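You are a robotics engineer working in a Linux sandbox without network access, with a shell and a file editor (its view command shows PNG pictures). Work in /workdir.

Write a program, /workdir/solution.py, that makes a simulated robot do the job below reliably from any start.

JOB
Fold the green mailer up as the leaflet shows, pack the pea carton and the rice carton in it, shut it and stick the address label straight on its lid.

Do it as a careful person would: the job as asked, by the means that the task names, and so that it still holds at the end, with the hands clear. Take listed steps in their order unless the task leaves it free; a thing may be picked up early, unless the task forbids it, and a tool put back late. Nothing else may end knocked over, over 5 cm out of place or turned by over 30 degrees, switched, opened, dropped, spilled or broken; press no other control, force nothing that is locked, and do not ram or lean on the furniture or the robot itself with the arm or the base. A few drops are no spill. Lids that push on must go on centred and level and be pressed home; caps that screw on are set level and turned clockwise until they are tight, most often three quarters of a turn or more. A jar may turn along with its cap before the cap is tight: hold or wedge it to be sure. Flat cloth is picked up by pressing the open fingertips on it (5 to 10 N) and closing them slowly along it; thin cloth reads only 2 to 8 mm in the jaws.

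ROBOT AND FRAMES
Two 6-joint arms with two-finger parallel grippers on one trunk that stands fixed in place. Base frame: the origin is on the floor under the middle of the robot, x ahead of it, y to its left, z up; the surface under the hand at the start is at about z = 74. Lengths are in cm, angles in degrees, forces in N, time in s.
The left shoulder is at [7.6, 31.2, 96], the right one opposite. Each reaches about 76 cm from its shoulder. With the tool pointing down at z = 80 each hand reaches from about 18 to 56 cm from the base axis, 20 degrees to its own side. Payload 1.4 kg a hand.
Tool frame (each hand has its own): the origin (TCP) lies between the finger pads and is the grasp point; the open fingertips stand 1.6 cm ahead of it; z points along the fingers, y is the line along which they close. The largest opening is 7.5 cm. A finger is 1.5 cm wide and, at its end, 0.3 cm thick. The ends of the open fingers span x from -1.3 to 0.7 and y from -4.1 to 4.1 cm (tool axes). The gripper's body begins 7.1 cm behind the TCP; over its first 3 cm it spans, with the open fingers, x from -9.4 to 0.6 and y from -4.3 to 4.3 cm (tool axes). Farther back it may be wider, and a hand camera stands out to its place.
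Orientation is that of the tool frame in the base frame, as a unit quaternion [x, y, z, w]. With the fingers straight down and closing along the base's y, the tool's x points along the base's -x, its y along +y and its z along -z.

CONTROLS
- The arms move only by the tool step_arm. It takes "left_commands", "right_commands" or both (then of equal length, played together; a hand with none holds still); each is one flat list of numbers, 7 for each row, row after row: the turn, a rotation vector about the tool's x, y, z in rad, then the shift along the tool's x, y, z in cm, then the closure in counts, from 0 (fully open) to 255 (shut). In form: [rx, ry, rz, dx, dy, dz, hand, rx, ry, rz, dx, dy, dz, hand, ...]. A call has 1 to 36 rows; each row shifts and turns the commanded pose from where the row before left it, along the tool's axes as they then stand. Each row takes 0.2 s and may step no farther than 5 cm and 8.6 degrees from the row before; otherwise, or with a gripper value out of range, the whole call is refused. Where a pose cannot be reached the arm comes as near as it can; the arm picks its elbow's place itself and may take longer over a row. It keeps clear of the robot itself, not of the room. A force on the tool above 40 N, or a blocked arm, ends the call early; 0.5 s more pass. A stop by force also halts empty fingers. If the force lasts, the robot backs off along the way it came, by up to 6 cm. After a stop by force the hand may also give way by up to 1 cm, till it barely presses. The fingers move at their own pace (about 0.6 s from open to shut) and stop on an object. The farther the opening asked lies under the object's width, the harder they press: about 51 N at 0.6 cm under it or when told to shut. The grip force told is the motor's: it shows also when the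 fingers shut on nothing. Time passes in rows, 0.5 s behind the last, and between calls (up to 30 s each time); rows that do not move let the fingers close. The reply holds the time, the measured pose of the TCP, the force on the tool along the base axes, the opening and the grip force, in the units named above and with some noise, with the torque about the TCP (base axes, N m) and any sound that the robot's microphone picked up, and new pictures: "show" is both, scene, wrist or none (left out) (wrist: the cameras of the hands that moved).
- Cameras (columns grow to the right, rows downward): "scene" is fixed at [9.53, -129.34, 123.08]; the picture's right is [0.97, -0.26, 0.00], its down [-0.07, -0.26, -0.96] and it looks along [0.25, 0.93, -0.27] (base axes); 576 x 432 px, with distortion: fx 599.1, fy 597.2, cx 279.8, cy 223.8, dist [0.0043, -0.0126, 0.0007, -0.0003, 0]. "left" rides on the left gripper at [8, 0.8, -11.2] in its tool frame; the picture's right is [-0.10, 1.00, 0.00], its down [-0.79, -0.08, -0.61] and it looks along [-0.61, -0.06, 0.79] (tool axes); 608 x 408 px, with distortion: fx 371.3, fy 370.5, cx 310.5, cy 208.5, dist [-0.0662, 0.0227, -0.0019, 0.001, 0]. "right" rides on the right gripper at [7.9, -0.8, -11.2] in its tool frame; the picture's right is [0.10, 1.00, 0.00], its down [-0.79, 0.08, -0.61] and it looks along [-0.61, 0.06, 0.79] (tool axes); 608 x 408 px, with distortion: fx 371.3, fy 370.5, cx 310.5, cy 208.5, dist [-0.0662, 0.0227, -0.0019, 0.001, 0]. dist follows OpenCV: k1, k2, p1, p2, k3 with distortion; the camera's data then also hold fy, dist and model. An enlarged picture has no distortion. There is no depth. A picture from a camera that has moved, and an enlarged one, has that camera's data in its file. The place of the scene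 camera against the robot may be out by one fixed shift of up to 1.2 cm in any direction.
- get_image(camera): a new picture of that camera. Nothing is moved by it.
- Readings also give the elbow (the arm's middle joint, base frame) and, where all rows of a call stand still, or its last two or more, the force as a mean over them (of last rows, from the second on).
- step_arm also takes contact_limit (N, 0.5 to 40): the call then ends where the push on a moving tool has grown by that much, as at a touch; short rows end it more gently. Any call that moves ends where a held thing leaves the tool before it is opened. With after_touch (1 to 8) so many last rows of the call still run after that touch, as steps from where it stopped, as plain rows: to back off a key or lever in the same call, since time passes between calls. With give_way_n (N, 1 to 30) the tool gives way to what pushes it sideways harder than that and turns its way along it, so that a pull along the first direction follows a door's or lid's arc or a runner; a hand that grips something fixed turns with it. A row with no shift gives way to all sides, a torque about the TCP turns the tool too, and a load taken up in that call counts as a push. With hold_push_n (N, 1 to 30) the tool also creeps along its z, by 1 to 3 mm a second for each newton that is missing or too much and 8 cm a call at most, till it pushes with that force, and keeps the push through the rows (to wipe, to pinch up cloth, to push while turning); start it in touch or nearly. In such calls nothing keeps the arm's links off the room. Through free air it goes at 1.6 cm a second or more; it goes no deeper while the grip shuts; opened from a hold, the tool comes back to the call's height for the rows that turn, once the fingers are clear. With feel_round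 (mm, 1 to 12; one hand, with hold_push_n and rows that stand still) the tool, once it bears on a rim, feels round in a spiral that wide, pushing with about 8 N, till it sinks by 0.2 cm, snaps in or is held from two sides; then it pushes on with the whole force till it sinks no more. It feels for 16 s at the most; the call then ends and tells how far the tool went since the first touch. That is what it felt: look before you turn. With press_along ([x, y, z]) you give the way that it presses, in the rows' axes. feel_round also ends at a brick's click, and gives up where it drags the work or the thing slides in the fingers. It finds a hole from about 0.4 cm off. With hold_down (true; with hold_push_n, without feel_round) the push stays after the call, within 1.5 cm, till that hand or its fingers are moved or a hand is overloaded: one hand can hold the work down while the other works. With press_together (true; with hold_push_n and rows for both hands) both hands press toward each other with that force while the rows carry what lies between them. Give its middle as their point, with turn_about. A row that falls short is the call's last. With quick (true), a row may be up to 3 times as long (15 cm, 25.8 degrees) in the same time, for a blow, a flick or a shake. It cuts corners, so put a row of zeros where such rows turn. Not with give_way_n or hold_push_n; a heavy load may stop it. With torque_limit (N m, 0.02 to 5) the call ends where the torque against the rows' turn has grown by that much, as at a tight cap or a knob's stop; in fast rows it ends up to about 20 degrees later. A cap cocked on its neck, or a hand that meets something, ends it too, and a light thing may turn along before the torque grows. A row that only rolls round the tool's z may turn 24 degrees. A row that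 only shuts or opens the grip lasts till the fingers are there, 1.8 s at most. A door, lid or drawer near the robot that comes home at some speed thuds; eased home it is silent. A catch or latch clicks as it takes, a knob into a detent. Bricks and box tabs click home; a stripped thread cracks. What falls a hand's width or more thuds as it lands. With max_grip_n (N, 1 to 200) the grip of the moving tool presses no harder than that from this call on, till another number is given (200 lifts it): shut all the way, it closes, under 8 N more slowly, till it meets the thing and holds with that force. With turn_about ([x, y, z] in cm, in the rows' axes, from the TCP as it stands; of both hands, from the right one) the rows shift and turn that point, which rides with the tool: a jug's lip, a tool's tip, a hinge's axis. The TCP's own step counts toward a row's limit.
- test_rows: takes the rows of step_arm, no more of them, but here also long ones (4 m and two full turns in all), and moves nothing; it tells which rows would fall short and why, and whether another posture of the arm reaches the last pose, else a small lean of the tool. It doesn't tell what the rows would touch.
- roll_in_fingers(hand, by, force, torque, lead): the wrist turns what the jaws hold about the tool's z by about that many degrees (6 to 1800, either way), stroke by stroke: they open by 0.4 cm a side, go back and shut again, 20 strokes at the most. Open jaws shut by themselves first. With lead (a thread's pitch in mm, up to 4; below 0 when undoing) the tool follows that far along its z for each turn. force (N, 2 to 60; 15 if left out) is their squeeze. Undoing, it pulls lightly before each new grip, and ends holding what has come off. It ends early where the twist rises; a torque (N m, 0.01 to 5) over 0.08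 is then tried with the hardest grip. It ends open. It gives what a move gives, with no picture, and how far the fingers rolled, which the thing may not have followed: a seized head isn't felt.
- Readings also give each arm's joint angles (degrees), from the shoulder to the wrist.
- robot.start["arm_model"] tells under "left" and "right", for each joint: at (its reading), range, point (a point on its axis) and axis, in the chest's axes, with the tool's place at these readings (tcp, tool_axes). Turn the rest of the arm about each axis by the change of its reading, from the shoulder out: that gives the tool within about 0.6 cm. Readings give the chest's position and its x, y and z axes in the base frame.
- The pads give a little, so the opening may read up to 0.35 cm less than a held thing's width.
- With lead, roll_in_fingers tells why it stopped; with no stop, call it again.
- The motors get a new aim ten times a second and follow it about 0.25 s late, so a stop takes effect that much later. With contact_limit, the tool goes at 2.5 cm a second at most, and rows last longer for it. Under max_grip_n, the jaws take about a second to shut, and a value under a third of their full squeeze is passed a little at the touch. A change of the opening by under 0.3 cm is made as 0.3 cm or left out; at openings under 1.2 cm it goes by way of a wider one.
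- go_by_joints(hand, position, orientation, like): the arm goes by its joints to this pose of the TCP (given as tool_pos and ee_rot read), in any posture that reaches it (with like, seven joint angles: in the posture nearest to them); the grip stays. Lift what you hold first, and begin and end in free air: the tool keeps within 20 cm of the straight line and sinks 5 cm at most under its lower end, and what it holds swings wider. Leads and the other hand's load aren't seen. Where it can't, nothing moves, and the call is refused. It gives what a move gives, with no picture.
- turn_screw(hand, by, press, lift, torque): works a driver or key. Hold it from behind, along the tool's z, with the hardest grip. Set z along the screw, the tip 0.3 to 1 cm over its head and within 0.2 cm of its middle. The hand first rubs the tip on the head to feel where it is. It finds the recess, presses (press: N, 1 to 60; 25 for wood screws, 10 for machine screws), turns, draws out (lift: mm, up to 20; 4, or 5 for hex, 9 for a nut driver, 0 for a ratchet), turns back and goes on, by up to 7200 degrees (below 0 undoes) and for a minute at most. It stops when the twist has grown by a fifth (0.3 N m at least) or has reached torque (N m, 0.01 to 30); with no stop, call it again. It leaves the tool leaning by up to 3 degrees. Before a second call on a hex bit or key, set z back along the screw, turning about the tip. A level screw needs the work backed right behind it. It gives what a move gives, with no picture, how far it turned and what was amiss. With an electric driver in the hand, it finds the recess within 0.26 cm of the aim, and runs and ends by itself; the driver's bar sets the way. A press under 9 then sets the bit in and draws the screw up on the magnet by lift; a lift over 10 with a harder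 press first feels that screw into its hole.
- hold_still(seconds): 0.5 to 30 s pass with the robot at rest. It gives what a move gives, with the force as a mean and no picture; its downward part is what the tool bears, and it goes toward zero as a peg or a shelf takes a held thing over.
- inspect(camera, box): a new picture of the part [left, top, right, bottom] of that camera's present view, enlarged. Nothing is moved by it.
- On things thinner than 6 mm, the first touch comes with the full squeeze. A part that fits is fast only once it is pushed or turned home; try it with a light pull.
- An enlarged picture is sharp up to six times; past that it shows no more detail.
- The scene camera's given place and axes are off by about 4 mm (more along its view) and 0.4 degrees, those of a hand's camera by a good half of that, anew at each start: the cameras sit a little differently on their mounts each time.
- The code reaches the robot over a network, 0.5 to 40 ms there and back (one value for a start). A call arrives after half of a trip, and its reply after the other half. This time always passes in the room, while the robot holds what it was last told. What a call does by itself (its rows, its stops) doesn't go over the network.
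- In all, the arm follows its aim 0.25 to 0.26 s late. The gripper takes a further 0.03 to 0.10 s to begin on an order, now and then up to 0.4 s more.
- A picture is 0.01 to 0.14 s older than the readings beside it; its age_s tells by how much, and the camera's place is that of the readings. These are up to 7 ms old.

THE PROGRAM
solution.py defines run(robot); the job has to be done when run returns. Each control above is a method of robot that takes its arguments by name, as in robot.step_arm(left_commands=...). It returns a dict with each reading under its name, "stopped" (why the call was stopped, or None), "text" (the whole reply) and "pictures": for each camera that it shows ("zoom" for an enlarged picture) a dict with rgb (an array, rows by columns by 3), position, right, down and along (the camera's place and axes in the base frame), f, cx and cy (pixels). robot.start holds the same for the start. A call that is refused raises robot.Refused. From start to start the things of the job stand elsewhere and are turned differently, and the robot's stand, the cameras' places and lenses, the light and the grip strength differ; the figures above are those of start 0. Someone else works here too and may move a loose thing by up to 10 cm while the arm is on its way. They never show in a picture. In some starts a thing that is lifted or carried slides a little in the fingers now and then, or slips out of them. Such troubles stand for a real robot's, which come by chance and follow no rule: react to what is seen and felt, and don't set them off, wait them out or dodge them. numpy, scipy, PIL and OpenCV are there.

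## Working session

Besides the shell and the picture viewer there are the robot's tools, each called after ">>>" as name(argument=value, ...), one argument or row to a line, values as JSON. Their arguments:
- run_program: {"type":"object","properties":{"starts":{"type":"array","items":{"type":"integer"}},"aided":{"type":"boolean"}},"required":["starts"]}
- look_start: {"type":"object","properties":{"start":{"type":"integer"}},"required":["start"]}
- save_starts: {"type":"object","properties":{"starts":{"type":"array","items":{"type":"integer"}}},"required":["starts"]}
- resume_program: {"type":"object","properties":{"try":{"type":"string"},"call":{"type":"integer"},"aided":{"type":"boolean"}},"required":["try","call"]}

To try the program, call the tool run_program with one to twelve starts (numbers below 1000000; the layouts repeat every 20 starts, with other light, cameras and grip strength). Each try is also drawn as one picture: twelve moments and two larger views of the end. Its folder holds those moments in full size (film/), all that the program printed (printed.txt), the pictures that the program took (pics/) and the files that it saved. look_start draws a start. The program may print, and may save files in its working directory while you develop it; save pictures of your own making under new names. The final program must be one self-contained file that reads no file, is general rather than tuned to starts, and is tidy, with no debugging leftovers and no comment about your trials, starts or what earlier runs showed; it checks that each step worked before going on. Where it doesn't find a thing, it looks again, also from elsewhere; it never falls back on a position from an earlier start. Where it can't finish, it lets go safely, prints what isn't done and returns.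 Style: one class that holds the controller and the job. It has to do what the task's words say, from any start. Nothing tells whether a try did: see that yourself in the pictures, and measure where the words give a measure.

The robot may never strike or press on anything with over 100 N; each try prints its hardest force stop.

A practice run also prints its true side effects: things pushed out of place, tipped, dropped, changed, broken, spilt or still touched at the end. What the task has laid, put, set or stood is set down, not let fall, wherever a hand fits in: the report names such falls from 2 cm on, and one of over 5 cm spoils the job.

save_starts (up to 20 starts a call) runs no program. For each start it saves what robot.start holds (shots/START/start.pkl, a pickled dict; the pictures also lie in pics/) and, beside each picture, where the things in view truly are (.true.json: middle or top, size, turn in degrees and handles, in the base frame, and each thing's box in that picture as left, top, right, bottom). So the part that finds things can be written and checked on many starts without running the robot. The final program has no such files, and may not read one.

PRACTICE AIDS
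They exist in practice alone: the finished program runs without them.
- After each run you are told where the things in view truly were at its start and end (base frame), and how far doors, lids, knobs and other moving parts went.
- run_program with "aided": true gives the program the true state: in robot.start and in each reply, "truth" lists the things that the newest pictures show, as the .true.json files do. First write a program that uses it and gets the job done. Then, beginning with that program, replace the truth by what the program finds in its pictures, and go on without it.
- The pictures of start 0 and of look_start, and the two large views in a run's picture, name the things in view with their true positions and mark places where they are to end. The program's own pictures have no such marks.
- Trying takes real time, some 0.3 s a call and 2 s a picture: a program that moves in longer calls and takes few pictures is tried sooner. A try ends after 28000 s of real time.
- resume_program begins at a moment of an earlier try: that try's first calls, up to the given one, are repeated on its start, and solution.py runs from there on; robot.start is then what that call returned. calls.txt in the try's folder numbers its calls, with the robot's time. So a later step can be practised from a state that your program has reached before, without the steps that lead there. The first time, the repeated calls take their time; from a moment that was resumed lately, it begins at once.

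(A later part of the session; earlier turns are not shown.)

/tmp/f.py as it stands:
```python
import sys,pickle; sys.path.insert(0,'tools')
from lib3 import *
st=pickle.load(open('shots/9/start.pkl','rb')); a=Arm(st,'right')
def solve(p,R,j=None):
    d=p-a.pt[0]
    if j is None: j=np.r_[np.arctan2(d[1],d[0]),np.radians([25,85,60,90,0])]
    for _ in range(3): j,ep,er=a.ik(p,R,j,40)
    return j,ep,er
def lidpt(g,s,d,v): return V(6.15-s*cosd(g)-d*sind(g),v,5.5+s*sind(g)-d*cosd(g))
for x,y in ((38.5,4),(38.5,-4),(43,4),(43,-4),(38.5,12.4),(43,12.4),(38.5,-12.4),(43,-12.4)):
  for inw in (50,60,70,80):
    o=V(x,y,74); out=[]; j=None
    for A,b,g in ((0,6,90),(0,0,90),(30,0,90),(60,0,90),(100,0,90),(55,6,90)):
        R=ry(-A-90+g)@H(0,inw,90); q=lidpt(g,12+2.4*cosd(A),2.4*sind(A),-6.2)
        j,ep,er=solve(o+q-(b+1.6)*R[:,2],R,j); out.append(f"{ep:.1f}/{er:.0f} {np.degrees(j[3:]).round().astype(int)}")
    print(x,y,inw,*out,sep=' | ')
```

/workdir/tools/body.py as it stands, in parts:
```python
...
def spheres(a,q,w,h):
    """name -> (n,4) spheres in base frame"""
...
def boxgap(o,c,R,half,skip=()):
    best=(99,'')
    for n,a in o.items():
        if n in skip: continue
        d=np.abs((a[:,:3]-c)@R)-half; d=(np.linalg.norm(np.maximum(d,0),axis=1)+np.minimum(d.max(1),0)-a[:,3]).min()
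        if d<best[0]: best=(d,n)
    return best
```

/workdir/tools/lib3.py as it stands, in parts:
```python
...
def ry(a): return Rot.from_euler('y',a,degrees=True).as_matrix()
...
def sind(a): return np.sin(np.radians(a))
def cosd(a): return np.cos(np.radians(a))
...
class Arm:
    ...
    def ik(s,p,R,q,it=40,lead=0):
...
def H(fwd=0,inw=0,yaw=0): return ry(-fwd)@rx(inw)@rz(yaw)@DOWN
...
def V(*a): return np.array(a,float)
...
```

```bash
cd /workdir; for f in s0 s1 s2 s3 s4; do echo "#### $f"; cat tools/$f.py; done
```

```text
#### s0
LAY=[(42,-0.3),(41.4,-4.9),(48.4,-8.8),(42.6,-6.7),(38.8,-15.7),(43.8,0.2),(38,4.1),(35.3,-3.7),(37.6,8.3),(36.7,-9.1),(40.4,-1.9),(47,-12.1),(47.8,-8),(43.7,-0.7),(36.1,15.2),(37.7,-6.8),(42.4,-5.4),(38.5,-10.5),(36.2,0.7),(38.3,8.2)]
XE=[24.5,22,34,28,24,25,25,19.5,19,20,24,28,33,25,20.5,24,29,25,23,23]
def target(c):
    k=np.argmin(np.linalg.norm(np.array(LAY)-c.o[:2],axis=1)); T=c.T; r2=lambda a:rz(a)[:2,:2]
    a,b=[np.array(T[n+' carton']['centre'][:2]) for n in ('pea','rice')]; d=a-b; box=V((16,8.5),(16,-8.5),(-16,-8.5),(-16,8.5))
    G=(a+b)/2+box@r2(np.degrees(np.arctan2(d[1],d[0]))).T; l=T['address label']; y=l['yaw']+90
    L=l['centre'][:2]+r2(y)@[8.6,0]+box@r2(y).T
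    c.xe=XE[k]
    return max(38.5,XE[k]+(14.7 if XE[k]<29 else 9)),np.clip(0,L[:,1].max()+24,G[:,1].min()-24)
def drag(c,x,y,N=13):
    o,phi=c.o-V(0,0,74),c.phi; c.o=V(0,0,74); c.M=np.eye(3)
    sg={'left':1,'right':-1}; mir=lambda h,p:MIR@p if h=='left' else p
    spot={h:V(np.clip(-phi/6,-3.5,3.5)*-sg[h],18.3*sg[h],0.3) for h in HANDS}
    src={h:o+rz(phi)@spot[h] for h in HANDS}; dst={h:V(x,y,0)+rz(-0.11*phi)@spot[h] for h in HANDS}
    R={h:H(*(reach(h,src[h])+reach(h,dst[h]))/2+V(3-np.clip(3*(29-src[h][0]),0,18),4),90) for h in HANDS}
    wp=lambda h,p,**k:P(mir(h,p),R[h],**k)
    both=lambda f:c.go(**{h:f(h) for h in HANDS})
    both(lambda h:[wp(h,src[h]+V(0,0,14)),wp(h,src[h]+V(0,0,2))])
    both(lambda h:[wp(h,src[h],n=3),wp(h,src[h],n=4,F=(0,0,-N))])
    tip=lambda h:mir(h,c.where(h))*V(1,1,0)+V(0,0,0.3)
    aim={h:dst[h]+tip(h)-src[h] for h in HANDS}; k={h:0.5 for h in HANDS}
    for i in range(45):
        p={h:tip(h) for h in HANDS}; mid=sum(p.values())/2; d=p['left']-p['right']; g=aim['left']-aim['right']
        turn=np.degrees(np.arctan2(np.cross(d,g)[2],d@g)); shift=sum(aim.values())/2-mid
        way={h:shift+np.radians(turn)*np.cross(V(0,0,1),p[h]-mid) for h in HANDS}; L={h:np.linalg.norm(way[h]) for h in HANDS}; far=max(L.values())
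        if far<0.9: break
        lead={h:way[h]*min(1,2/far) for h in HANDS}
        if not both(lambda h:[wp(h,p[h]+lead[h],n=3,F=mir(h,k[h]*N*way[h]/max(L[h],0.5*far)+V(0,0,-N)))]): break
        for h in HANDS:
            got=(tip(h)-p[h])@way[h]/L[h]; k[h]=np.clip(k[h]+0.06*(0.6*np.linalg.norm(lead[h])-got+0.2),0.3,0.9)
    p={h:tip(h) for h in HANDS}
    both(lambda h:[wp(h,p[h],n=3,F=(0,0,-N)),wp(h,p[h],n=2),wp(h,p[h]+V(0,0,4),n=2),wp(h,p[h]+V(0,0,12))])
    c.sync(); c.look(); print('goal',round(x,1),round(y,1),'got',c.o,c.phi,'steps',i)
def place(c):
    g=target(c)
    for i in range(3):
        if np.linalg.norm(c.o[:2]-g)>1.5 or abs(c.phi)>3.5: drag(c,*g)
        if type(c.robot).__name__=='Dry': c.robot.truth[0].update(centre=[*g,74],yaw=-90); c.upd(c.robot.reply()); c.frame(); break
    c.snap('dragged')
#### s1
def stage1(c,top=154,hold=20,up=76):
    c.use('right' if c.o[1]>1 else 'left')
    RR=lambda t,i=0:H(t,i,90); v=-4.5; hq=V(10.3,-4.5,0.3)
    RL=H(2+2*max(0,c.o[0]-41),32,70)
    arc=lambda a,r=17.6:V(6.15-r*cosd(a),v,r*sind(a))
    frc=lambda a,N,T:N*V(cosd(a),0.2,-sind(a))+T*V(sind(a),0,cosd(a))
    c.go(B=[P(hq+(0,-8,12),RL),P(hq+(0,0,2),RL)],A=[P((-13,v-6,12),RR(3),7,1),P((-13,v,2.5),RR(3),7,1)])
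    c.go(B=[P(hq,RL,n=3),P(hq,RL,F=(0,0,-18),n=6)]); z=-0.8
    if c.o[0]-c.xe>11.5:
      z=0.9
      for t,i,N in ((2,0,6),(2,-4,6),(3,4,7),(0,0,8),(5,-2,5),(0,-7,7)):
        R=RR(t,i); e=arc(0)
        c.go(A=[P((-13,v,1.2),R,7,1),P((-12.6,v,0),R,7,1,n=3,F=(0,0,-3)),P(e,R,7,1,n=4,F=(N+2,0.2*N,-3)),P(e,R,7,1,n=2,F=(N,0.2*N,-1))])
        a=c.where(c.A); c.say('edge','A','B'); ok=a[0]<-10.2; b=a
        if ok: c.go(A=[P(arc(k),RR(t-0.55*k,i),7,1,n=4,F=frc(k,N,2),base=k,bw=k) for k in (4,9,14)]); b=c.where(c.A); ok=b[0]-a[0]<1.6
        if ok: c.go(A=[P(arc(k),RR(t-0.5*k,i),7,1,n=3,F=frc(k,N,2),base=k,bw=k) for k in (21,27,33)]); b=c.where(c.A); ok=b[0]-a[0]<4.2
        print('lift',t,i,N,b-a,ok)
        if ok: break
        c.go(A=[P(b+V(0,0,1),R,7,1),P((-13,v,3),R,7,1)]); c.look()
      
      c.go(A=[P(arc(22),RR(-7,i),7,1,n=2,F=frc(20,3,0),base=20,bw=20),P(arc(13),RR(0,i),7,1,n=2,base=10,bw=10),P(arc(12,19.5),RR(10,i),7,1,n=2)]); c.look(); c.frame()
    v=-6.5; T=lambda a:RR(np.interp(a,(10,35,up),(25,34,82-up)),45); d=lambda a,k:k*V(cosd(a+8),0,-sind(a+8))-V(0.1,0,0.1)
    c.go(A=[P((-12.5,v-1,7),RR(15,30),6,1),P((-12.5,v,z),T(0),6,1),P((-10.2,v,z),T(0),6,1,n=3)]+[P(arc(a)+d(a,k),T(a),6,1,n=2,F=frc(a,0,2),base=a-3,bw=a-3) for a,k in ((15,1.8),(25,2.2),(36,2.6),(48,2.7),(62,2.7))]); c.say('under','A')
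    g=lambda a,n=2:P(arc(a)+d(a,2.7),T(a),0,1,n=n,F=frc(a,0,2),base=a-3,bw=a-3)
    c.go(A=[g(62,5),g(62),g(up,4)]); c.say('pinch','A'); c.wait(8)
    wall=lambda a,t,f,w=0,r=2.7,n=2,b=0,**S:P(arc(a,12.3)+V(-r*cosd(t),0,0.15+r*sind(t))+b*RR(90-t,45)[:,2],RR(90-t,45),w,0,n=n,F=(0,0,-f),base=a,fw=t-a,**S)
    c.go(A=[wall(60,72,0,bw=60),wall(48,60,0,bw=48)])
    c.go(B=[P(hq+(0,0,0),RL,n=3),P(hq+(1,-2,5),RL),P(hq+(-2,-20,16),RL)])
    c.go(A=[wall(38,60,3,bw=42),wall(28,65,4),wall(17,70,4),wall(7,75,4),wall(0,80,5),wall(0,90,5)]); 
    c.go(A=[wall(0,t,4) for t in (100,112)]+[wall(0,100,3),wall(0,80,1),wall(0,75,1,w=4,n=4),wall(0,75,0,w=4,b=-8)]); c.snap('front'); c.frame()
def squash(c,h,g,top,R,v,dz,other=lambda t:()):
    """hand h presses wall g (-1 front, 1 back) down to top"""
    at=lambda t,r=4.1:V(g*(6.15+r*cosd(t)+0.3*sind(t)),v,0.15+r*sind(t)-0.25*cosd(t)+dz)
    t=138; f=5
    for i in range(12):
        c.go(**{h:[P(at(t),R,n=3,F=f*V(-g*0.3,0,-0.95))]},**dict(other(min(t,top)))); m=c.where(h)
        du,z=6.15-g*m[0],m[2]-dz-0.15; got=180-np.degrees(np.arctan2(z,du)-np.arcsin(0.36/np.hypot(z,du))); print(round(got),end=' ')
        if got>top-1: break
        t=min(t+5,top); f+=np.clip((t-got)*0.2,0.7,2)
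    return t,f
def front(c,top=151,hold=10):
    hq=V(2,-6.5,0.3); RH=H(10,32,80); v=-5; R=lambda t:H(np.interp(t,(60,140),(25,15)),25,90)
    c.go(A=[P((-2.2,v-3,11),R(150))],B=[P(hq+(0,-6,14),RH)]); press(c,hq,RH,16,9)
    c.go(A=[P((-2.2,v,1.5),R(150)),P((-2.2,v,0.3),R(150),n=3),P((-2.2,v,0.3),R(150),n=5,F=(0,0,-9))]); dz=c.where(c.A)[2]-0.3
    at=lambda t,r=4.2:V(-6.15-r*cosd(t)-0.4*sind(t),v,0.15+r*sind(t)-0.2*cosd(t)+dz*np.clip((t-90)/40,0,1))
    push=lambda t,f,r=4.2,n=2:P(at(t,r),R(t),n=n,F=f*V(sind(t),0,cosd(t)),fw=max(t,60))
    c.go(A=[P((-3,v,8),R(120)),push(60,0,9),push(35,0,7),push(40,0)]+[push(t,np.interp(t,(55,140),(0,6))) for t in (60,80,100,115,130)])
    squash(c,c.A,-1,top,R(150),v,dz)
    c.say('fold','A'); c.snap('fold'); c.wait(hold)
    c.go(A=[push(t,f) for t,f in ((140,4),(120,2),(100,0.5),(80,0))]+[push(80,0,10)]); c.go(B=lift(c,hq,RH)); c.snap('front'); c.frame()
#### s2
def press(c,q,R,N,up=12):
    """B presses at q"""
    c.go(B=[P(V(*q)+(0,0,up),R),P(V(*q)+(0,0,2),R)]); c.go(B=[P(q,R,n=3),P(q,R,F=(0,0,-N),n=5)])
def lift(c,q,R,up=12): return [P(q,R,n=3),P(V(*q)+(0,0,3),R),P(V(*q)+(0,0,up),R)]
def stage2(c,top=151,hold=10):
    c.use('left'); r=12.5; dv=0
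    def wing(t,w=0,fn=0,fr=0,d=(0,0),n=2,om=None,**S):
        om=np.interp(t,(40,60,85,110,148),(42,25,3,0,-12)) if om is None else om
        rh=V(cosd(t),0,sind(t)); nh=V(-sind(t),0,cosd(t)); Q=Rot.from_rotvec(-np.radians(om)*rh).as_matrix()
        return P(V(6.15,-9.3+d[0]+dv,0.15)+r*rh+Q@V(0,-1.3,0)+d[1]*nh,Q@H(t-90,70,90),w,n=n,F=fn*nh-fr*rh,**(S or dict(bw=t,llw=om,rlw=om)))
    hq=V(-0.5,-4,0.3); RH=H(14,28,80); t0=38
    c.go(A=[wing(t0,7.5,d=(-9,9),bw=36),wing(t0,7.5,d=(-6,-0.8),bw=36)],B=[P(hq+(0,-4,14),RH)]); 
    RP=H(5,28,90); c.go(B=[P((2.4,-5,9),RP),P((2.4,-5,1.5),RP),P((2.4,-5,0.3),RP,n=3),P((2.4,-5,0.3),RP,n=5,F=(0,0,-9))]); dz=c.where(c.B)[2]-0.3
    c.go(B=[P((2.4,-5,0.3),RP,n=2),P((2.4,-5,2),RP)]); press(c,hq,RH,15,3)
    c.go(A=[wing(t0,7.5,d=(0,-0.8),n=4,bw=36)]); 
    c.go(A=[wing(t0+3,0,n=5),wing(t0+3,0,n=3)])
    c.go(A=[wing(t,0,np.interp(t,(42,65),(0,2.3)),2,n=3) for t in (50,60,70,80,88)]+[wing(88,0,2.3,7)]); 
    m=c.where(c.A); r=m[2]-0.15; dv=m[1]+10.6; c.go(A=[wing(88,0,2.3,8)])
    c.go(B=lift(c,hq,RH,6)+[P(hq+(-3,-16,13),RH),P(hq+(-3,-24,18),RH)]); 
    fr=lambda t:np.interp(t,(90,120,147),(8,7,4))
    c.go(A=[wing(t,0,2.5,fr(t)) for t in (100,110,120)]); 
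    c.go(A=[wing(t,0,2.7,fr(t),n=3) for t in (128,135,142)])
    c.go(B=[P((2.5,-14,15),RP),P((2.5,-5,8),RP),P((2.8,-5,4.2),RP)])
    squash(c,c.B,1,top,RP,-5,dz,lambda t:{c.A:[wing(max(t,142),0,2,3,n=3)]}); c.say('top','A','B'); c.snap('top')
    c.wait(hold)
    c.go(B=[P((2.8,-5,3.5),RP,n=3),P((2.5,-5,8),RP),P((2.5,-16,15),RP),P((-2,-26,18),RP)],A=[wing(142,0,2.7,4,n=3)])
    c.go(A=[wing(t,0,f,3,n=4) for t,f in ((135,1.8),(120,1.2),(105,0.6),(92,0))]+[wing(92,6,n=4),wing(92,6,d=(-8,0))]); c.snap('back'); c.frame()
#### s3
def ears(c,h,top=150,hold=8):
    c.use(h); hq=V(-0.5,-5,0.3); RH=H(14,30,80); k=h[0]
    RB=lambda e:H(*[np.interp(e,(35,70,100,140),x) for x in ((0,20,36,40),(48,48,36,32),(0,-20,-52,-72))])
    RF=lambda e:H(*[np.interp(e,(0,70,120,150),x) for x in ((12,24,12,-4),(18,30,32,30),(-76,-70,-76,-78))])
    def ear(g,e,z=1.6,f=1.2,r=0,d=0.9,a=None):
        r=r or np.interp(e,(0,120),(3.2,4.5))
        return P((g*(6.4-r*sind(e)+d*cosd(e)),-10-r*cosd(e)-d*sind(e),z),(RB if g>0 else RF)(e),n=2,F=f*V(-g*cosd(e),sind(e),0),**{k+('be' if g>0 else 'fe'):a or max(e,0)})
    c.go(A=[P((-3,-19,14),H(14,35,40)),P((6,-24,12),RB(0))],B=[P(hq+(-2,-14,14),RH),P(hq+(0,-4,14),RH)]); press(c,hq,RH,13,9)
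    c.go(A=[P((12.3,-20,4),RB(0)),P((12.3,-12.7,1.6),RB(0))]+[ear(1,e) for e in np.linspace(0,top,8)]); c.say('be','A'); c.wait(hold)
    c.go(A=[ear(1,120,f=0),ear(1,95,f=0),ear(1,70,3,0,a=88),ear(1,60,8,0,8,a=88),P((-9,-19,9),RF(0)),P((-12.3,-13,7),RF(0)),P((-12.3,-12.7,1.6),RF(0))]); c.probe('back ear')
    c.go(A=[ear(-1,e) for e in np.linspace(0,top,8)]); c.say('fe','A'); c.snap('fe'); c.wait(hold)
    c.go(A=[ear(-1,120,f=0),ear(-1,100,2.5,0),ear(-1,80,5,0,4,a=88),ear(-1,70,10,0,7,a=88)]); c.go(B=lift(c,hq,RH)); c.probe(); c.snap('ears'); c.frame()
#### s4
HQ=V(-0.5,-3.5,0.3); RHOLD=H(14,26,80)
def hold(c,N=16,A=()):
    c.go(A=A,B=[P(HQ+(-2,-12,15),RHOLD),P(HQ+(0,-4,14),RHOLD)]); press(c,HQ,RHOLD,N,9)
def trim(c):
    R=H(25,15,90); RW=H(-2,62,90)
    c.go(A=[P((-6,-16,13),R),P((-9,-7,9),R),P((-8.7,-5,3.2),R),P((-6.8,-5,3.2),R,n=3),P((-6.5,-5,3.2),R,n=4,F=(4.5,0,-0.5)),P((-6.5,-5,3.2),R,n=3,F=(4.5,0,-0.5))]); c.say('trim front','A')
    c.go(A=[P((-8.7,-5,3.2),R,n=3),P((-9,-8,9),R),P((-2,-19,14),H(10,45,90),6),P((6.3,-16,14),RW,6),P((6.3,-10.4,12.3),RW,6),P((5.3,-10.4,12.3),RW,0.9,n=5,F=(-1.5,0,0)),P((5.3,-10.4,12.3),RW,0.9,n=4,F=(-1.5,0,0))]); c.say('trim back','A')
    c.go(A=[P((5.8,-10.4,12.3),RW,5,n=3),P((5.8,-17,15),RW,5),P((0,-22,15),H(8,25,40),5)]); c.probe('trimmed')
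U=-1.0
dirn=lambda a:V(0,-cosd(a),sind(a)); nrm=lambda a:V(0,sind(a),cosd(a))
G=lambda f,i:rx(i)@H(f)
def SS(c,a,t=0): k=c.A[0]; return {k+'ow':a,k+'wt':min(t,90),k+'iw':max(t-90,0),**({k+'fe':90,k+'be':90} if a>70 else {})}
def sideup(c,tries=((8,14,7),(4,10,7),(11,12,8),(1,6,8),(7,18,9),(-2,10,9))):
    at=lambda a,t,r:V(U,-10.3,0.15)+5.5*dirn(a)+r*dirn(a+t); S=lambda *a:SS(c,*a)
    c.go(A=[P((U,-23,15),H(8,2),5,-1)])
    for i,fw,N in tries:
        R=lambda t:G(fw+(31-fw)*min(t/70,1),i-0.14*t); e=V(U,-21.5,0)
        up=lambda t,n:P(at(5*min(t/20,1),t,5.7)-V(0,0,0.15),R(t),5,-1,n=n,F=-N*dirn(t)+3*nrm(t),**S(0,t))
        c.go(A=[P((U,-22.9,1.5),R(0),5,-1),P((U,-22.6,0),R(0),5,-1,n=3,F=(0,0,-3)),P(e,R(0),5,-1,n=4,F=(0,N+1,-3)),P(e,R(0),5,-1,n=2,F=(0,N,-1))]); a=c.where(c.A)
        c.go(A=[up(t,3) for t in (8,18,30)]); b=c.where(c.A); ok=b[1]-a[1]<1.9; print('lift',i,fw,N,a,b-a,ok)
        if not ok: c.go(A=[P(b+V(0,0,1),R(20),5,-1),P((U,-23,4),R(0),5,-1)]); c.look(); continue
        c.go(A=[up(t,2) for t in (45,60,75,82)]); c.say('82','A')
        pin=lambda a,t,w=0,r=2.9,f=0,n=2,d=0,F=(0,0,0):P(at(a,t,r)+d*nrm(a+t),G(31,90-a-t),w,f,n=n,F=F,**S(a,t))
        c.go(A=[P(at(0,70,5.9),R(70),5,-1,n=2,F=-2*dirn(70)),P(at(0,45,7.2),G(28,5),5,-1,n=2,**S(0,45)),P(at(0,20,6.5),G(25,25),5,-1,**S(0,45)),P(at(0,20,3.4),G(28,30),5,-1,n=3,**S(0,55))]);
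        c.go(A=[pin(0,58,0,f=-1,n=5),pin(0,60,n=3)]); c.say('pinch','A')
        if c.r[c.A+'_width']>0.1: break
        c.go(A=[pin(0,60,5,8)]); c.look()
    else: return False
    c.go(A=[pin(a,t,F=2*nrm(a)) for a,t in ((12,58),(25,52),(45,42),(65,30),(86,15))]); c.say('raised','A'); c.wait(2)
    c.go(A=[pin(70,15),pin(58,20,4,n=4),pin(58,20,4,8)]); return True
def roll(c):
    S=lambda *a:SS(c,*a)
    def two(a,i,w,r=4.2,f=3,n=2,t=90,dn=0):
        return P(V(U,-10.3,0)+r*dirn(a)-0.3*nrm(a),G(30,i),w,-1,n=n,F=f*nrm(a)-(0,0,dn),**S(max(a,45),t))
    inner=lambda v,z,i,w,t,f=0:P((U,v,z),G(30,i),w,1,n=2,F=(0,f,0),**S(45,t))
    c.go(A=[inner(-19.5,12,25,2,30),inner(-19.3,7.2,35,2,30),inner(-14.5,7.2,48,4,50,1),inner(-11.5,7.2,52,6,75,2),two(42,52,6,3.7,3,t=95),two(62,52,5.8,3.5,4),two(76,50,5.5,3.2,5),two(88,46,5.3,2.8,5,dn=2)]); c.say('90','A')
    c.go(A=[two(88,i,w,r,4,3,t=t,dn=6) for i,w,r,t in ((34,5.2,2.4,90),(20,4.8,2.3,110),(8,4.2,2.3,130),(0,3.2,2.0,150))]); c.say('150','A')
    fin=lambda w,z,i=0,n=4,dn=0,f=0:P((U,-10.45,z),G(30,i),w,-1,n=n,F=(0,f,-dn),**S(90,170))
    if c.where(c.A)[2]>3.7: c.go(A=[fin(3,9)]); return False
    c.go(A=[fin(2.9,1.3,dn=3,f=1),fin(2.9,1.3,dn=2,f=1,n=2)]); c.say('low','A')
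    shut=lambda z,i=0,dn=0,n=4,w=0:P((U,-10.0,z),G(30,i),w,n=n,F=(0,0,-dn),**S(90,180))
    c.go(A=[shut(1.3),shut(1.3)]); c.say('shut','A')
    c.go(A=[shut(1.3),shut(0.4,dn=12),shut(0.4,dn=12)],max_grip_n=5); ok='click' in c.r['text']
    c.go(A=[shut(0.8),shut(0.8,w=2.5),P((U,-10,9),H(30),2.5,n=4)],max_grip_n=200); c.snap('open'); c.look(); return ok
def unhold(c): c.go(B=lift(c,HQ,RHOLD))
```

```bash
cd /workdir; for f in dry blank body opt kin; do echo "#### $f"; cat tools/$f.py; done; cat tools/mk.sh
```

```text
#### dry
"""dry.py x,y,phi[,key=angle..] : kinematic dry run of solution.py"""
import sys,pickle,importlib.util; sys.path.insert(0,'/workdir/tools')
from body import *
from blank import clouds
from lib3 import rz
from scipy.spatial import cKDTree
class Dry:
    class Refused(Exception): pass
    def __init__(s,x,y,phi=0):
        s.start=pickle.load(open('/workdir/shots/9/start.pkl','rb')); s.want={}; s.ang={}; s.worst={}; s.a0={}; s.k=0
        s.truth=[dict(name='green mailer',centre=[x,y,74.1],yaw=phi-90,tilt=0)]+[dict(name=n,centre=c,yaw=w) for n,c,w in (('pea carton',[40,35,76.3],-80),('rice carton',[51,36,76.3],-85),('address label',[37,-44,82.4],-67))]
        s.A={h:Arm(s.start,h) for h in ('left','right')}; s.q={h:a.q0 for h,a in s.A.items()}; s.w={h:7.5 for h in s.A}; s.t=0; s.n=0
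        s.c={h:(np.array(s.start[h+'_tool_pos']),Rot.from_quat(s.start[h+'_ee_rot']).as_matrix()) for h in s.A}
    def reply(s):
        r=dict(s.start,truth=s.truth,text='',stopped=None,clock=s.t)
        for h in s.A: c=s.A[h].fk(s.want[h]) if h in s.want else s.c[h]; r[h+'_tool_pos']=c[0]; r[h+'_ee_rot']=Rot.from_matrix(c[1]).as_quat(); r[h+'_width']=max(s.w[h],0.26); r[h+'_grasp_force']=0
        return r
    def get_image(s,**k): return dict(s.reply(),pictures=s.start['pictures'])
    def hold_still(s,seconds): s.t+=seconds; return s.reply()
    def note(s,key,v,lim,txt):
        if v<lim and v<s.worst.get(key,(1e9,))[0]: s.worst[key]=(v,txt)
    def check(s,c,seg,f):
        tgt={}; [tgt.update(b.get('S',{})) for a,b,rv in seg.values()]
        ang=dict(s.ang,**{k:s.ang.get(k,0)+f*(v-s.ang.get(k,0)) for k,v in tgt.items()}); s.k+=1
        if f==1: s.ang=ang
        elif s.k%2: return
        S={h:spheres(s.A[h],c.q[h],seg[h][0]['w']+f*(seg[h][1]['w']-seg[h][0]['w']) if h in seg else c.t[h]['w'],h) for h in s.A}
        g=gap(*S.values()); s.note('touch',g[0],1.5,g[1]+f' r{s.k}'); Cl=clouds(ang); names=sum([[n]*len(v) for n,v in Cl.items()],[]); tree=cKDTree(np.vstack(list(Cl.values()))@rz(s.truth[0]['yaw']+90).T+s.truth[0]['centre']-[0,0,0.1])
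        for h in S:
            for part,sp in S[h].items():
                if part=='finger': sp=sp[sp[:,3]>0.75]
                d,i=tree.query(sp[:,:3]); d=d-sp[:,3]-0.15; j=d.argmin(); s.note(h[0].upper()+':'+names[i[j]],d[j],0.5,f'{part} r{s.k}')
                s.note(h[0].upper()+':table',(sp[:,2]-sp[:,3]).min()-74,1,f'{part} r{s.k}')
    def step_arm(s,left_commands=None,right_commands=None,**k):
        rows={h:np.reshape(v,(-1,7)) for h,v in (('left',left_commands),('right',right_commands)) if v}; s.n+=1
        n=len(next(iter(rows.values()))); s.t+=0.2*n+0.5
        for i in range(n):
            for h,v in rows.items():
                p,R=s.c[h]; s.c[h]=(p+R@v[i,3:6],R@Rot.from_rotvec(v[i,:3]).as_matrix()); s.w[h]=7.5*(1-v[i,6]/255); q=s.q[h]
                s.q[h],e,m=s.A[h].ik(*s.c[h],q); s.note(h+' ik',-e,-0.1,f'r{i}'); s.note(h+' joint',m.min(),1.5,f'j{m.argmin()+1} r{i}'); d=np.degrees(abs(s.q[h]-q)); s.note(h+' speed',-d.max(),-16,f'j{d.argmax()+1} r{i}')
            if i%2 and i<n-1: continue
            S={h:spheres(s.A[h],s.q[h],s.w[h],h) for h in s.A}
            g=gap(*[{k:v for k,v in S[h].items() if k in('wrist','m5','m4','fore')} for h in S]); s.note('arms',g[0],3,g[1]+f' r{i}')
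            for h in rows:
                g=boxgap(S[h],np.array([5,0,82.5]),np.eye(3),np.array([12,45,2.5]),('upper','fore')); s.note(h+' platform',g[0],1.2,g[1]+f' r{i}')
        if s.worst: print(f'  call {s.n}/{s.k}:','; '.join(f'{k} {v:.1f} {t}' for k,(v,t) in s.worst.items()))
        s.worst={}; s.k=0
        return s.reply()
if __name__=='__main__':
    sp=importlib.util.spec_from_file_location('sol','/workdir/solution.py'); m=importlib.util.module_from_spec(sp); sp.loader.exec_module(m)
    for a in sys.argv[1:]:
        print('==',a); d=Dry(*map(float,a.split(','))); m.run(d); print('t',round(d.t))
#### blank
import numpy as np
from scipy.spatial.transform import Rotation as Rot
def turn(axis,a): return Rot.from_rotvec(np.radians(a)*np.array(axis,float)).as_matrix()
mir=lambda P:[(u,-v) for u,v in P[::-1]]
# name: parent, hinge point, axis, outline (flat coords)
PAN={'base':(None,(6.15,0),(0,1,0),[(-6.15,-10.3),(6.15,-10.3),(6.15,10.3),(-6.15,10.3)]),
 'fw':('base',(-6.15,0),(0,1,0),[(-11.48,-10),(-6.15,-10),(-6.15,10),(-11.48,10)]),
 'bw':('base',(6.15,0),(0,-1,0),[(6.15,-10),(11.5,-10),(11.5,10),(6.15,10)]),
 'lid':('bw',(11.5,0),(0,-1,0),[(11.5,-9.3),(23.5,-9.3),(23.5,9.3),(11.5,9.3)]),
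 'tf':('lid',(23.5,0),(0,-1,0),(lambda P:P+mir(P))([(28.15,6.65),(27.42,8.2),(26.1,8.75),(23.5,8.78)]))}
for k,g in (('l',1),('r',-1)):
    m=lambda P:[(u,v*g) for u,v in P]; ear=[(6.45,10),(11.26,10),(11.05,13.3),(9.7,15.78),(6.5,15.79)]
    PAN[k+'be']=('bw',(0,10*g),(g,0,0),m(ear)); PAN[k+'fe']=('fw',(0,10*g),(g,0,0),m([(-u,v) for u,v in ear]))
    PAN[k+'ow']=('base',(0,10.3*g),(g,0,0),m([(-6.2,10.3),(6.2,10.3),(6.2,15.7),(-6.2,15.7)]))
    PAN[k+'wt']=(k+'ow',(0,15.7*g),(g,0,0),m([(-5.88,15.7),(5.88,15.7),(5.86,16.3),(-5.86,16.3)]))
    PAN[k+'iw']=(k+'wt',(0,16.3*g),(g,0,0),m([(-5.86,16.3),(5.86,16.3),(5.58,21.5),(-5.58,21.5)]))
    PAN[k+'lw']=('lid',(0,9.3*g),(g,0,0),m([(11.82,9.3),(22.8,9.3),(21.26,13.6),(16.76,13.6),(14.15,12.27),(12.36,10.73)]))
def place(ang):
    T={None:(np.eye(3),np.zeros(3))}
    for n,(par,pt,ax,_) in PAN.items():
        R0,t0=T[par]; a=ang.get(n,ang.get(n[1:],0) if n[0] in 'lr' and n!='lid' else 0); R=turn(ax,a); p=np.array([*pt,0.15]); T[n]=(R0@R,t0+R0@(p-R@p))
    return T
def clouds(ang,step=0.7,cache={}):
    import cv2
    if not cache:
        for n,(_,_,_,P) in PAN.items():
            P=np.array(P,'f4'); lo,hi=P.min(0),P.max(0); G=np.stack(np.meshgrid(*[np.linspace(a,b,int((b-a)/step)+2) for a,b in zip(lo,hi)]),-1).reshape(-1,2)
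            G=G[[cv2.pointPolygonTest(P,(float(x),float(y)),True)>-0.02 for x,y in G]]; cache[n]=np.c_[G,G[:,0]*0+0.15]
    T=place(ang); return {n:cache[n]@T[n][0].T+T[n][1] for n in PAN}
#### body
import numpy as np
from kin import *
def line(a,b,r,n): return [(*(np.array(a)+(np.array(b)-np.array(a))*t),r) for t in np.linspace(0,1,n)]
def spheres(a,q,w,h):
    """name -> (n,4) spheres in base frame"""
    p,R,P,A=a.fk(q); o={}
    def tool(n,L): L=np.array(L,float); o[n]=np.c_[L[:,:3]@R.T+p,L[:,3]]
    f=[]
    for s in (1,-1):
        y=lambda t:s*(w/2+t)
        f+=line((0.3,y(.15),1.3),(-0.4,y(1),-5.5),0,6)+line((-0.4,y(.15),1.3),(-8.4,y(1),-5.5),0,8)+line((0,y(.15),1.3),(-4.4,y(1),-5.5),0,6)
    f=np.array(f); f[:,3]=0.3+(1.3-f[:,2])/6.8*0.7; tool('finger',f)
    tool('body',[(x,y,-7.5,1.5) for x in np.linspace(-8.2,-0.6,5) for y in np.linspace(-3.2,3.2,4)]+[(-8,0,-10,1.4)])
    tool('wrist',line((-4.4,0,-10),(-4.4,0,-17),2.9,5))
    cy=0.8 if h=='left' else -0.8
    tool('cam',[(8,cy,-11.2,1.7)]+line((-1,0,-11.5),(7,cy,-11.3),0.6,6))
    c=P[4]+A[4]*3.95; up=(P[3]-c); up-=A[3]*(up@A[3]); up/=np.linalg.norm(up)
    o['m5']=np.array(line(c-A[4]*4,c-A[4]*6.3,3.2,3)+line(c-A[4]*4+up*2,c-A[4]*6+up*2,2.4,2)+line(c+up*3.5,c+up*3.5+A[4]*2,2.2,2))
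    o['m4']=np.array(line(P[3]-A[3]*1.2,P[3]+A[3]*1.2,3.5,3))
    d=P[3]-P[2]; d/=np.linalg.norm(d); n=np.cross(A[3],d); n*=np.sign(n[2])
    o['fore']=np.array(line(P[3]-d*4,P[2]+n*4,3.5,9)); o['upper']=np.array(line(P[1],P[2],3.7,8))
    return o
def gap(o1,o2):
    best=(99,'')
    for n,a in o1.items():
        for m,b in o2.items():
            d=(np.linalg.norm(a[:,None,:3]-b[None,:,:3],axis=-1)-a[:,None,3]-b[None,:,3]).min()
            if d<best[0]: best=(d,n+'-'+m)
    return best
def boxgap(o,c,R,half,skip=()):
    best=(99,'')
    for n,a in o.items():
        if n in skip: continue
        d=np.abs((a[:,:3]-c)@R)-half; d=(np.linalg.norm(np.maximum(d,0),axis=1)+np.minimum(d.max(1),0)-a[:,3]).min()
        if d<best[0]: best=(d,n)
    return best
#### opt
"""orientation search: clearance of the hand from the blank, reach, gap to the other arm (right-hand terms)"""
import sys,pickle,itertools; sys.path.insert(0,'/workdir/tools')
from body import *
from blank import clouds
from scipy.spatial import cKDTree
from lib3 import H,MIR,V,sind,cosd,rx,ry,rz
st=pickle.load(open('/workdir/shots/9/start.pkl','rb')); AR=Arm(st,'right'); AL=Arm(st,'left')
def hand(w):
    p,R=AR.fk(AR.q0)[:2]; S=spheres(AR,AR.q0,w,'right'); a=np.vstack([S[k] for k in ('finger','body','wrist','cam')]); a[:,:3]=(a[:,:3]-p)@R; return a
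def solve(q,R,off,o,arm=AR):
    p=V(*o,74)+q-R@off; j,e,m=arm.ik(p,R,arm.q0); return j,(m-V(2,2,14,2,2,2)).min() if e<0.1 else -9
def search(q,shapes,w=0,f=0,F=range(-20,61,10),I=range(-20,71,10),Y=range(-100,111,15),places=((38.5,-8),(42,-9),(38.5,2),(41,6)),other=None,near=2.5,top=5,extra=None,quiet=False):
    hs=hand(w); off=V(0,f*w/2,1.6); d=np.linalg.norm(hs[:,:3]-off,axis=1); keep=d>near; hs=hs[keep]; d=d[keep]
    pts=[np.vstack(list(clouds(s).values())) for s in shapes]+([extra] if extra is not None else []); tree=cKDTree(np.vstack(pts)); out=[]
    for a in itertools.product(F,I,Y):
        R=H(*a); c=(hs[:,:3]-off)@R.T+q; cl=np.minimum(tree.query(c)[0]-0.15,c[:,2])-hs[:,3]; out.append(((cl/(0.4+0.07*d)).min(),a))
    out.sort(key=lambda t:-t[0]); res=[]
    for sc,a in out[:400]:
        ok=99; g=99
        for o in places:
            j,m=solve(q,H(*a),off,o); ok=min(ok,m)
            if ok<0: break
            if other:
                R2=MIR@H(*other[1])@MIR; j2,m2=solve(MIR@V(*other[0]),R2,V(0,0,1.6),o,AL); g=min(g,gap(spheres(AR,j,w,'right'),spheres(AL,j2,0,'left'))[0])
        if ok>=0 and g>2: res.append((round(sc,1),a,int(ok),int(g)))
        if len(res)>=top: break
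    if not quiet: print(np.round(q,1),*[f'{s}:{a} m{m} g{g}'.replace(', ',',') for s,a,m,g in res])
    return res
#### kin
import numpy as np
from scipy.spatial.transform import Rotation as Rot
def rot(axis,a):
    x,y,z=axis; c,s=np.cos(a),np.sin(a); C=1-c
    return np.array([[c+x*x*C,x*y*C-z*s,x*z*C+y*s],[y*x*C+z*s,c+y*y*C,y*z*C-x*s],[z*x*C-y*s,z*y*C+x*s,c+z*z*C]])
def logm(R):
    w=0.5*np.array([R[2,1]-R[1,2],R[0,2]-R[2,0],R[1,0]-R[0,1]]); s=np.linalg.norm(w); c=(np.trace(R)-1)/2
    if s<1e-7: return w if c>0 else Rot.from_matrix(R).as_rotvec()
    return w*np.arctan2(s,c)/s
class Arm:
    def __init__(s,start,h):
        m=start['arm_model'][h]; k=[0,1,3,4,5,6]; s.k=k
        c=np.array(start['chest position'])
        s.q0=np.radians(np.array(m['at'])[k]); s.rng=np.radians(np.array(m['range'])[k])
        s.pt=np.array(m['point'])[k]+c; s.ax=np.array(m['axis'])[k]; s.ax/=np.linalg.norm(s.ax,axis=1)[:,None]
        s.tcp=np.array(m['tcp'])+c; s.R0=Rot.from_matrix(np.array(m['tool_axes']).T).as_matrix()
    def fk(s,q):
        R=np.eye(3); t=np.zeros(3); P=np.zeros((6,3)); A=np.zeros((6,3))
        for i in range(6):
            P[i]=R@s.pt[i]+t; A[i]=R@s.ax[i]
            Ri=rot(s.ax[i],q[i]-s.q0[i]); t=t+R@(s.pt[i]-Ri@s.pt[i]); R=R@Ri
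        return R@s.tcp+t,R@s.R0,P,A
    def ik(s,p,R,q,it=40):
        q=q.copy()
        for _ in range(it):
            p1,R1,P,A=s.fk(q)
            e=np.r_[p-p1,15*logm(R@R1.T)]
            if e@e<1e-4: break
            J=np.vstack([np.cross(A,p1-P).T,15*A.T])
            dq=np.linalg.solve(J.T@J+1.0*np.eye(6),J.T@e)
            q=q+dq*min(1,0.4/np.abs(dq).max())
            q[2]=np.clip(q[2],-0.1,3.1)
        mar=np.degrees(np.minimum(q-s.rng[:,0],s.rng[:,1]-q))
        return q,np.sqrt(e@e),mar
#!/bin/bash
cat /workdir/tools/lib3.py - > /workdir/solution.py
```

View /workdir/runs/059_start0/sheet0.png

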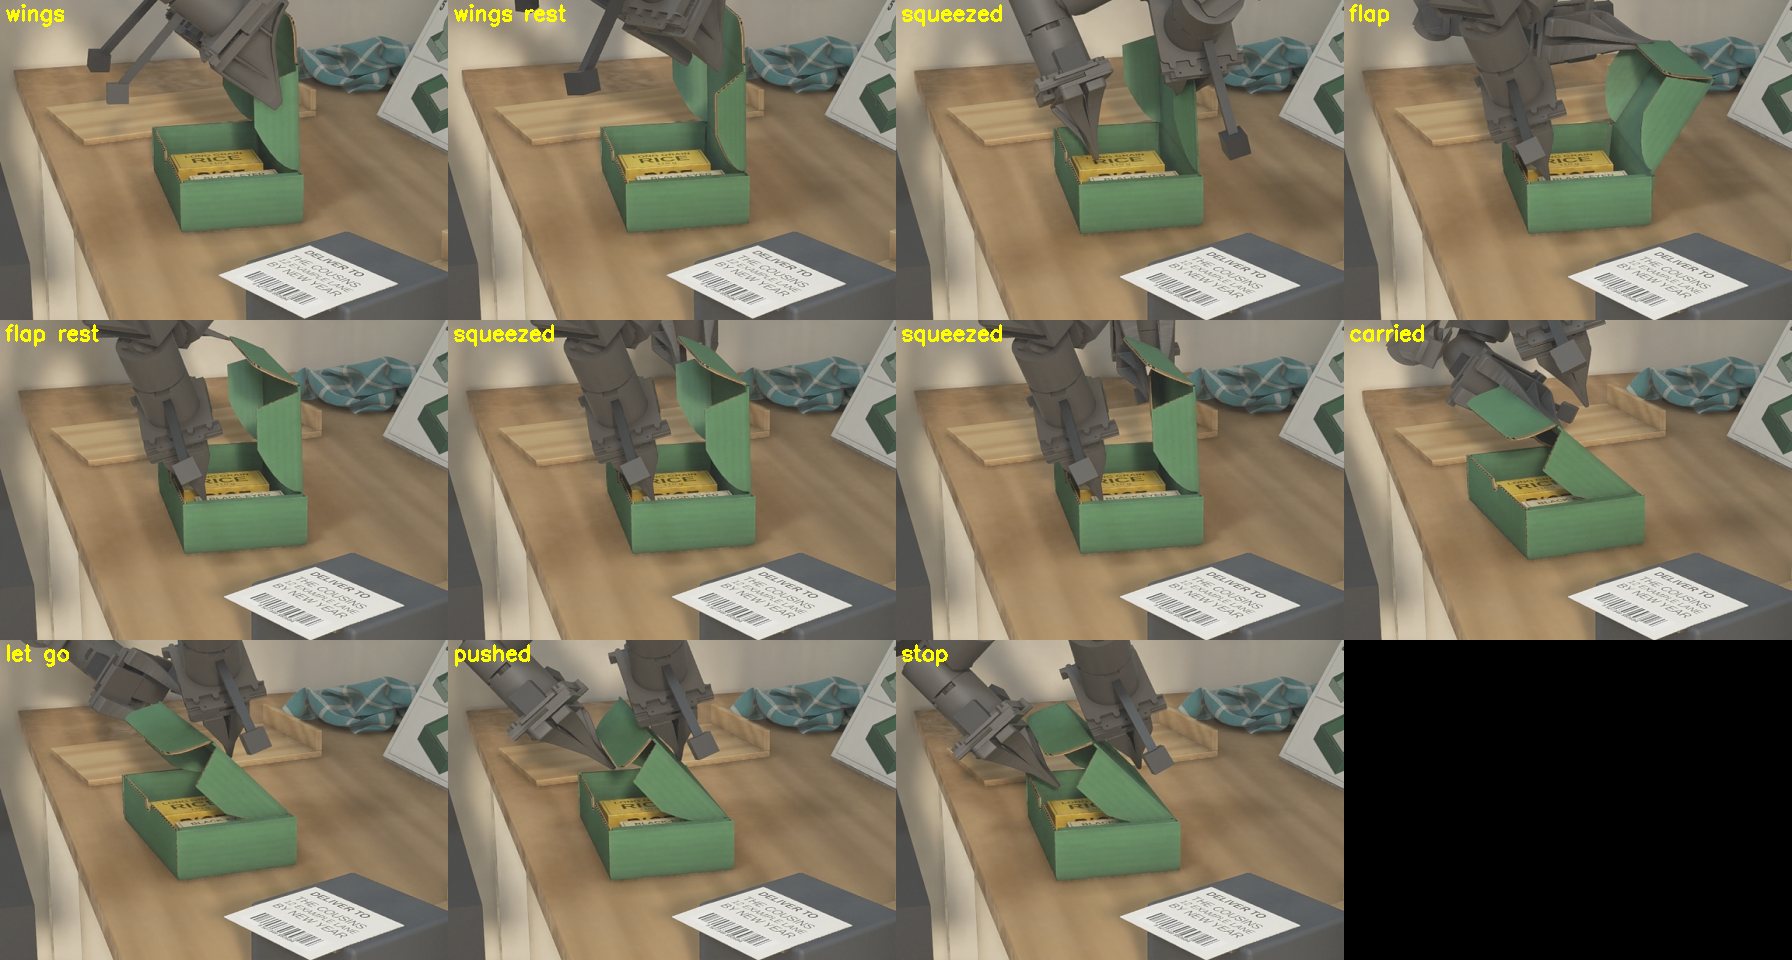

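```bash
cd /workdir; cat > /tmp/t.py <<'E'
import sys; sys.path.insert(0,'/workdir/tools')
from opt import *
def lidpt(g,s,d,v): return V(6.15-s*cosd(g)-d*sind(g),v,5.5+s*sind(g)-d*cosd(g))
def ok(g,a,inw,o,out=0,r=2.8):
    R=ry(-a-90+g)@H(0,inw,90); q=lidpt(g,12+r*cosd(a),r*sind(a),-6.2-out)
    p=V(*o,74)+q-R@V(0,0,1.6); d=p-AR.pt[0]; j=np.r_[np.arctan2(d[1],d[0]),np.radians([25,85,60,90,0])]
    for _ in range(2): j,e,m=AR.ik(p,R,j)
    if e>0.1: return '  xx '
    S=spheres(AR,j,0,'right'); gp=boxgap(S,np.array([5,0,82.5]),np.eye(3),np.array([12,45,2.5]),('upper','fore'))[0]
    m=m-V(2,2,14,2,2,2); return f'{m.min():3.0f}j{m.argmin()+1}'+('P' if gp<1.5 else ' ')
for o in ((38.5,-4),(38.5,0),(38.5,4),(38.5,12),(41,0),(43,4)):
    print(o)
    for inw in (40,50,60,70):
        print('  inw',inw,*[ok(g,a,inw,o) for g,a in ((90,0),(126,120),(90,62),(70,55),(55,45),(45,35),(45,45),(45,60),(35,25),(35,45))],'| out',ok(45,35,inw,o,7))
E
python3 /tmp/t.py
```

```text
(38.5, -4)
  inw 40  27j4   -6j4    6j3  -10j3  -26j4  -40j4  -65j4P -80j4P -54j4P -81j4P | out   xx 
  inw 50  32j4   -5j4    5j3  -10j3  -31j4    xx  -69j4P -81j4P -62j4P -83j4P | out   xx 
  inw 60  27j5   -3j4    7j3   -8j3  -31j4  -45j4  -65j4P -77j4P -60j4P -80j4P | out   xx 
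  inw 70  17j5    0j4   10j3   -4j3  -26j4  -38j4  -56j4P -70j4P -51j4P -73j4P | out -19j4 
(38.5, 0)
  inw 40  30j4   -3j4   10j3   -4j3  -16j4  -26j4  -50j4P -69j4P -35j4P -69j4P | out   xx 
  inw 50  38j4   -3j4    9j3   -6j3  -23j4  -34j4  -55j4P -71j4P -45j4P -72j4P | out   xx 
  inw 60  29j5   -2j4    9j3   -5j3  -25j4  -37j4  -55j4P -69j4P -48j4P -71j4P | out   xx 
  inw 70  19j5    1j4   11j3   -2j4  -24j4  -35j4  -49j4P -62j4P -46j4P -66j4P | out -37j4 
(38.5, 4)
  inw 40  32j4    1j4   16j3    3j3   -8j4  -15j4  -37j4P -58j4P -22j4P -57j4P | out -36j4 
  inw 50  41j5    0j4   13j3    0j3  -14j4  -23j4  -42j4P -60j4P -31j4P -60j4P | out -43j4 
  inw 60  32j5    0j4   13j3    0j3  -18j4  -27j4  -44j4P -59j4P -37j4P -60j4P | out -43j4 
  inw 70  22j5    2j4   14j3   -1j4  -20j4  -28j4  -42j4P -54j4P -38j4P -57j4P | out -38j4 
(38.5, 12)
  inw 40  32j4   11j4   30j3   19j3    6j4    1j4  -18j4P -39j4P  -3j4P -37j4P | out -12j4 
  inw 50  46j5    8j4   26j3   14j4   -1j4   -6j4  -22j4P -40j4P -11j4P -39j4P | out -20j4 
  inw 60  37j5    7j4   24j3    9j4   -5j4  -11j4  -25j4P -40j4P -17j4P -40j4P | out -25j4 
  inw 70  30j5    8j4   24j3    5j4   -8j4  -14j4  -25j4P -37j4P -21j4P -38j4P | out -27j4 
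(41, 0)
  inw 40  26j4    1j4   15j3    0j3  -12j4  -21j4  -44j4P -64j4P -30j4P -63j4P | out -40j4 
  inw 50  34j4    1j4   14j3   -1j3  -17j4  -26j4  -47j4P -64j4P -37j4P -65j4P | out -41j4 
  inw 60  29j5    3j4   15j3    0j3  -18j4  -28j4  -46j4P -61j4P -38j4P -63j4P | out -35j4 
  inw 70  19j5    5j4   17j3    2j4  -17j4  -26j4  -41j4P -55j4P -36j4P -57j4P | out -26j4 
(43, 4)
  inw 40  23j4    8j4   24j3   10j3   -3j4   -9j4  -30j4P -50j4P -16j4P -49j4P | out -23j4 
  inw 50  35j4    7j4   22j3    8j3   -7j4  -14j4  -33j4P -51j4P -22j4P -51j4P | out -26j4 
  inw 60  31j5    8j4   23j3    8j4  -10j4  -17j4  -33j4P -48j4P -25j4P -49j4P | out -25j4 
  inw 70  21j5   10j4   25j3    6j4  -10j4  -17j4  -30j4P -43j4P -25j4P -45j4P | out -22j4 
```

```bash
cd /workdir; cut -c1-260 runs/059_start0/printed.txt | tail -32
```

```text
[47] squeezed bw=91 fw=90 lbe=90 lfe=90 liw=97 llw=156 low=90 lwt=82 rbe=90 riw=95 rlw=92 row=90 rwt=84 tf=62
carried L[-1.2 -6.6  6.7] F[ 2 -1  6] w1.77 t[46 75]
[51] carried bw=92 fw=90 lbe=90 lfe=90 liw=97 llw=151 low=90 lwt=82 l=44 rbe=90 riw=95 rlw=91 row=90 rwt=84 tf=62 | 38.5 -2.4 6.0 
[54] let go bw=92 fw=90 lbe=90 lfe=90 liw=97 llw=89 low=90 lwt=82 l=41 rbe=90 riw=95 rlw=91 row=90 rwt=84 tf=62 | 38.2 -2.6 5.0 
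   r f2 e-0.4;low R[-0.5 -4.   9.5] F[4 2 1] w0.00 t[ 6 35]
[59] low bw=92 fw=90 lbe=90 lfe=90 liw=97 llw=89 low=90 lwt=82 l=43 rbe=90 riw=95 rlw=91 row=90 rwt=84 tf=62
   r f3 e0.3 l f1 e0.0;   r f6 e0.3 l f2 e0.0;   r f7 e0.1 l f3 e0.2;pushed L[-5.6 -3.9  6.9] F[-6 -3  0] w0.00 t[40 23] R[-0.2 -4.   9.2] F[5 0 7] w0.00 t[ 8 35]
[68] pushed bw=91 fw=90 lbe=90 lfe=90 liw=97 llw=89 low=90 lwt=82 l=38 rbe=90 riw=95 rlw=91 row=90 rwt=84 tf=100 | 38.0 -2.8 -2.0 
   r f10 e0.3 l f3 e-0.0;   r f11 e0.3 l f3 e0.1;STOP stopped in row 3 (right hand): the arm was blocked; the commanded pose {'left': array([1.4, 3.3]), 'right': array([ 8.8, 17. ])}
   at stop L[-6.1 -3.9  4.7] F[0 0 0] w0.00 t[40 23] R[ 1.5 -3.2  7.9] F[0 1 0] w0.00 t[14 36]
[75] stop bw=92 fw=90 lbe=90 lfe=90 liw=97 llw=89 low=90 lwt=82 l=41 rbe=90 riw=95 rlw=91 row=90 rwt=84 tf=66 | 37.9 -2.8 -2.0 
Traceback (most recent call last):
  File "solution.py", line 460, in run
    shut(c); label(c); print(c.most)
    ~~~~^^^
  File "solution.py", line 430, in shut
    c.use('left'); holdc(c); flap(c); squeeze(c,75,153); carry(c,75,153,35); tuck(c,75); park(c)
                                                                             ~~~~^^^^^^
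  File "solution.py", line 424, in tuck
    follow(c,[{c.B:b(g),c.A:a(g,t)} for g,t in ((22,top),(17,top-2),(11,top-6))],f,tries=3,cap=22); c.say('in','A','B'); c.snap('in')
    ~~~~~~^^^^^^^^^^^^^^^^^^^^^^^^^^^^^^^^^^^^^^^^^^^^^^^^^^^^^^^^^^^^^^^^^^^^^^^^^^^^^^^^^^^^^^^^
  File "solution.py", line 383, in follow
    c.go(**{h:[P(q,R,n=3,F=f[h]*V(*e)+F,**k)] for h,(q,R,e,F,k) in st.items()}); err={h:(q-c.where(h))@V(*e) for h,(q,R,e,F,k) in st.items()}
    ~~~~^^^^^^^^^^^^^^^^^^^^^^^^^^^^^^^^^^^^^^^^^^^^^^^^^^^^^^^^^^^^^^^^^^^^^^^
  File "solution.py", line 132, in go
    if not soft: s.snap('stop'); raise SystemError('stopped')
                                 ^^^^^^^^^^^^^^^^^^^^^^^^^^^^
SystemError: stopped
```

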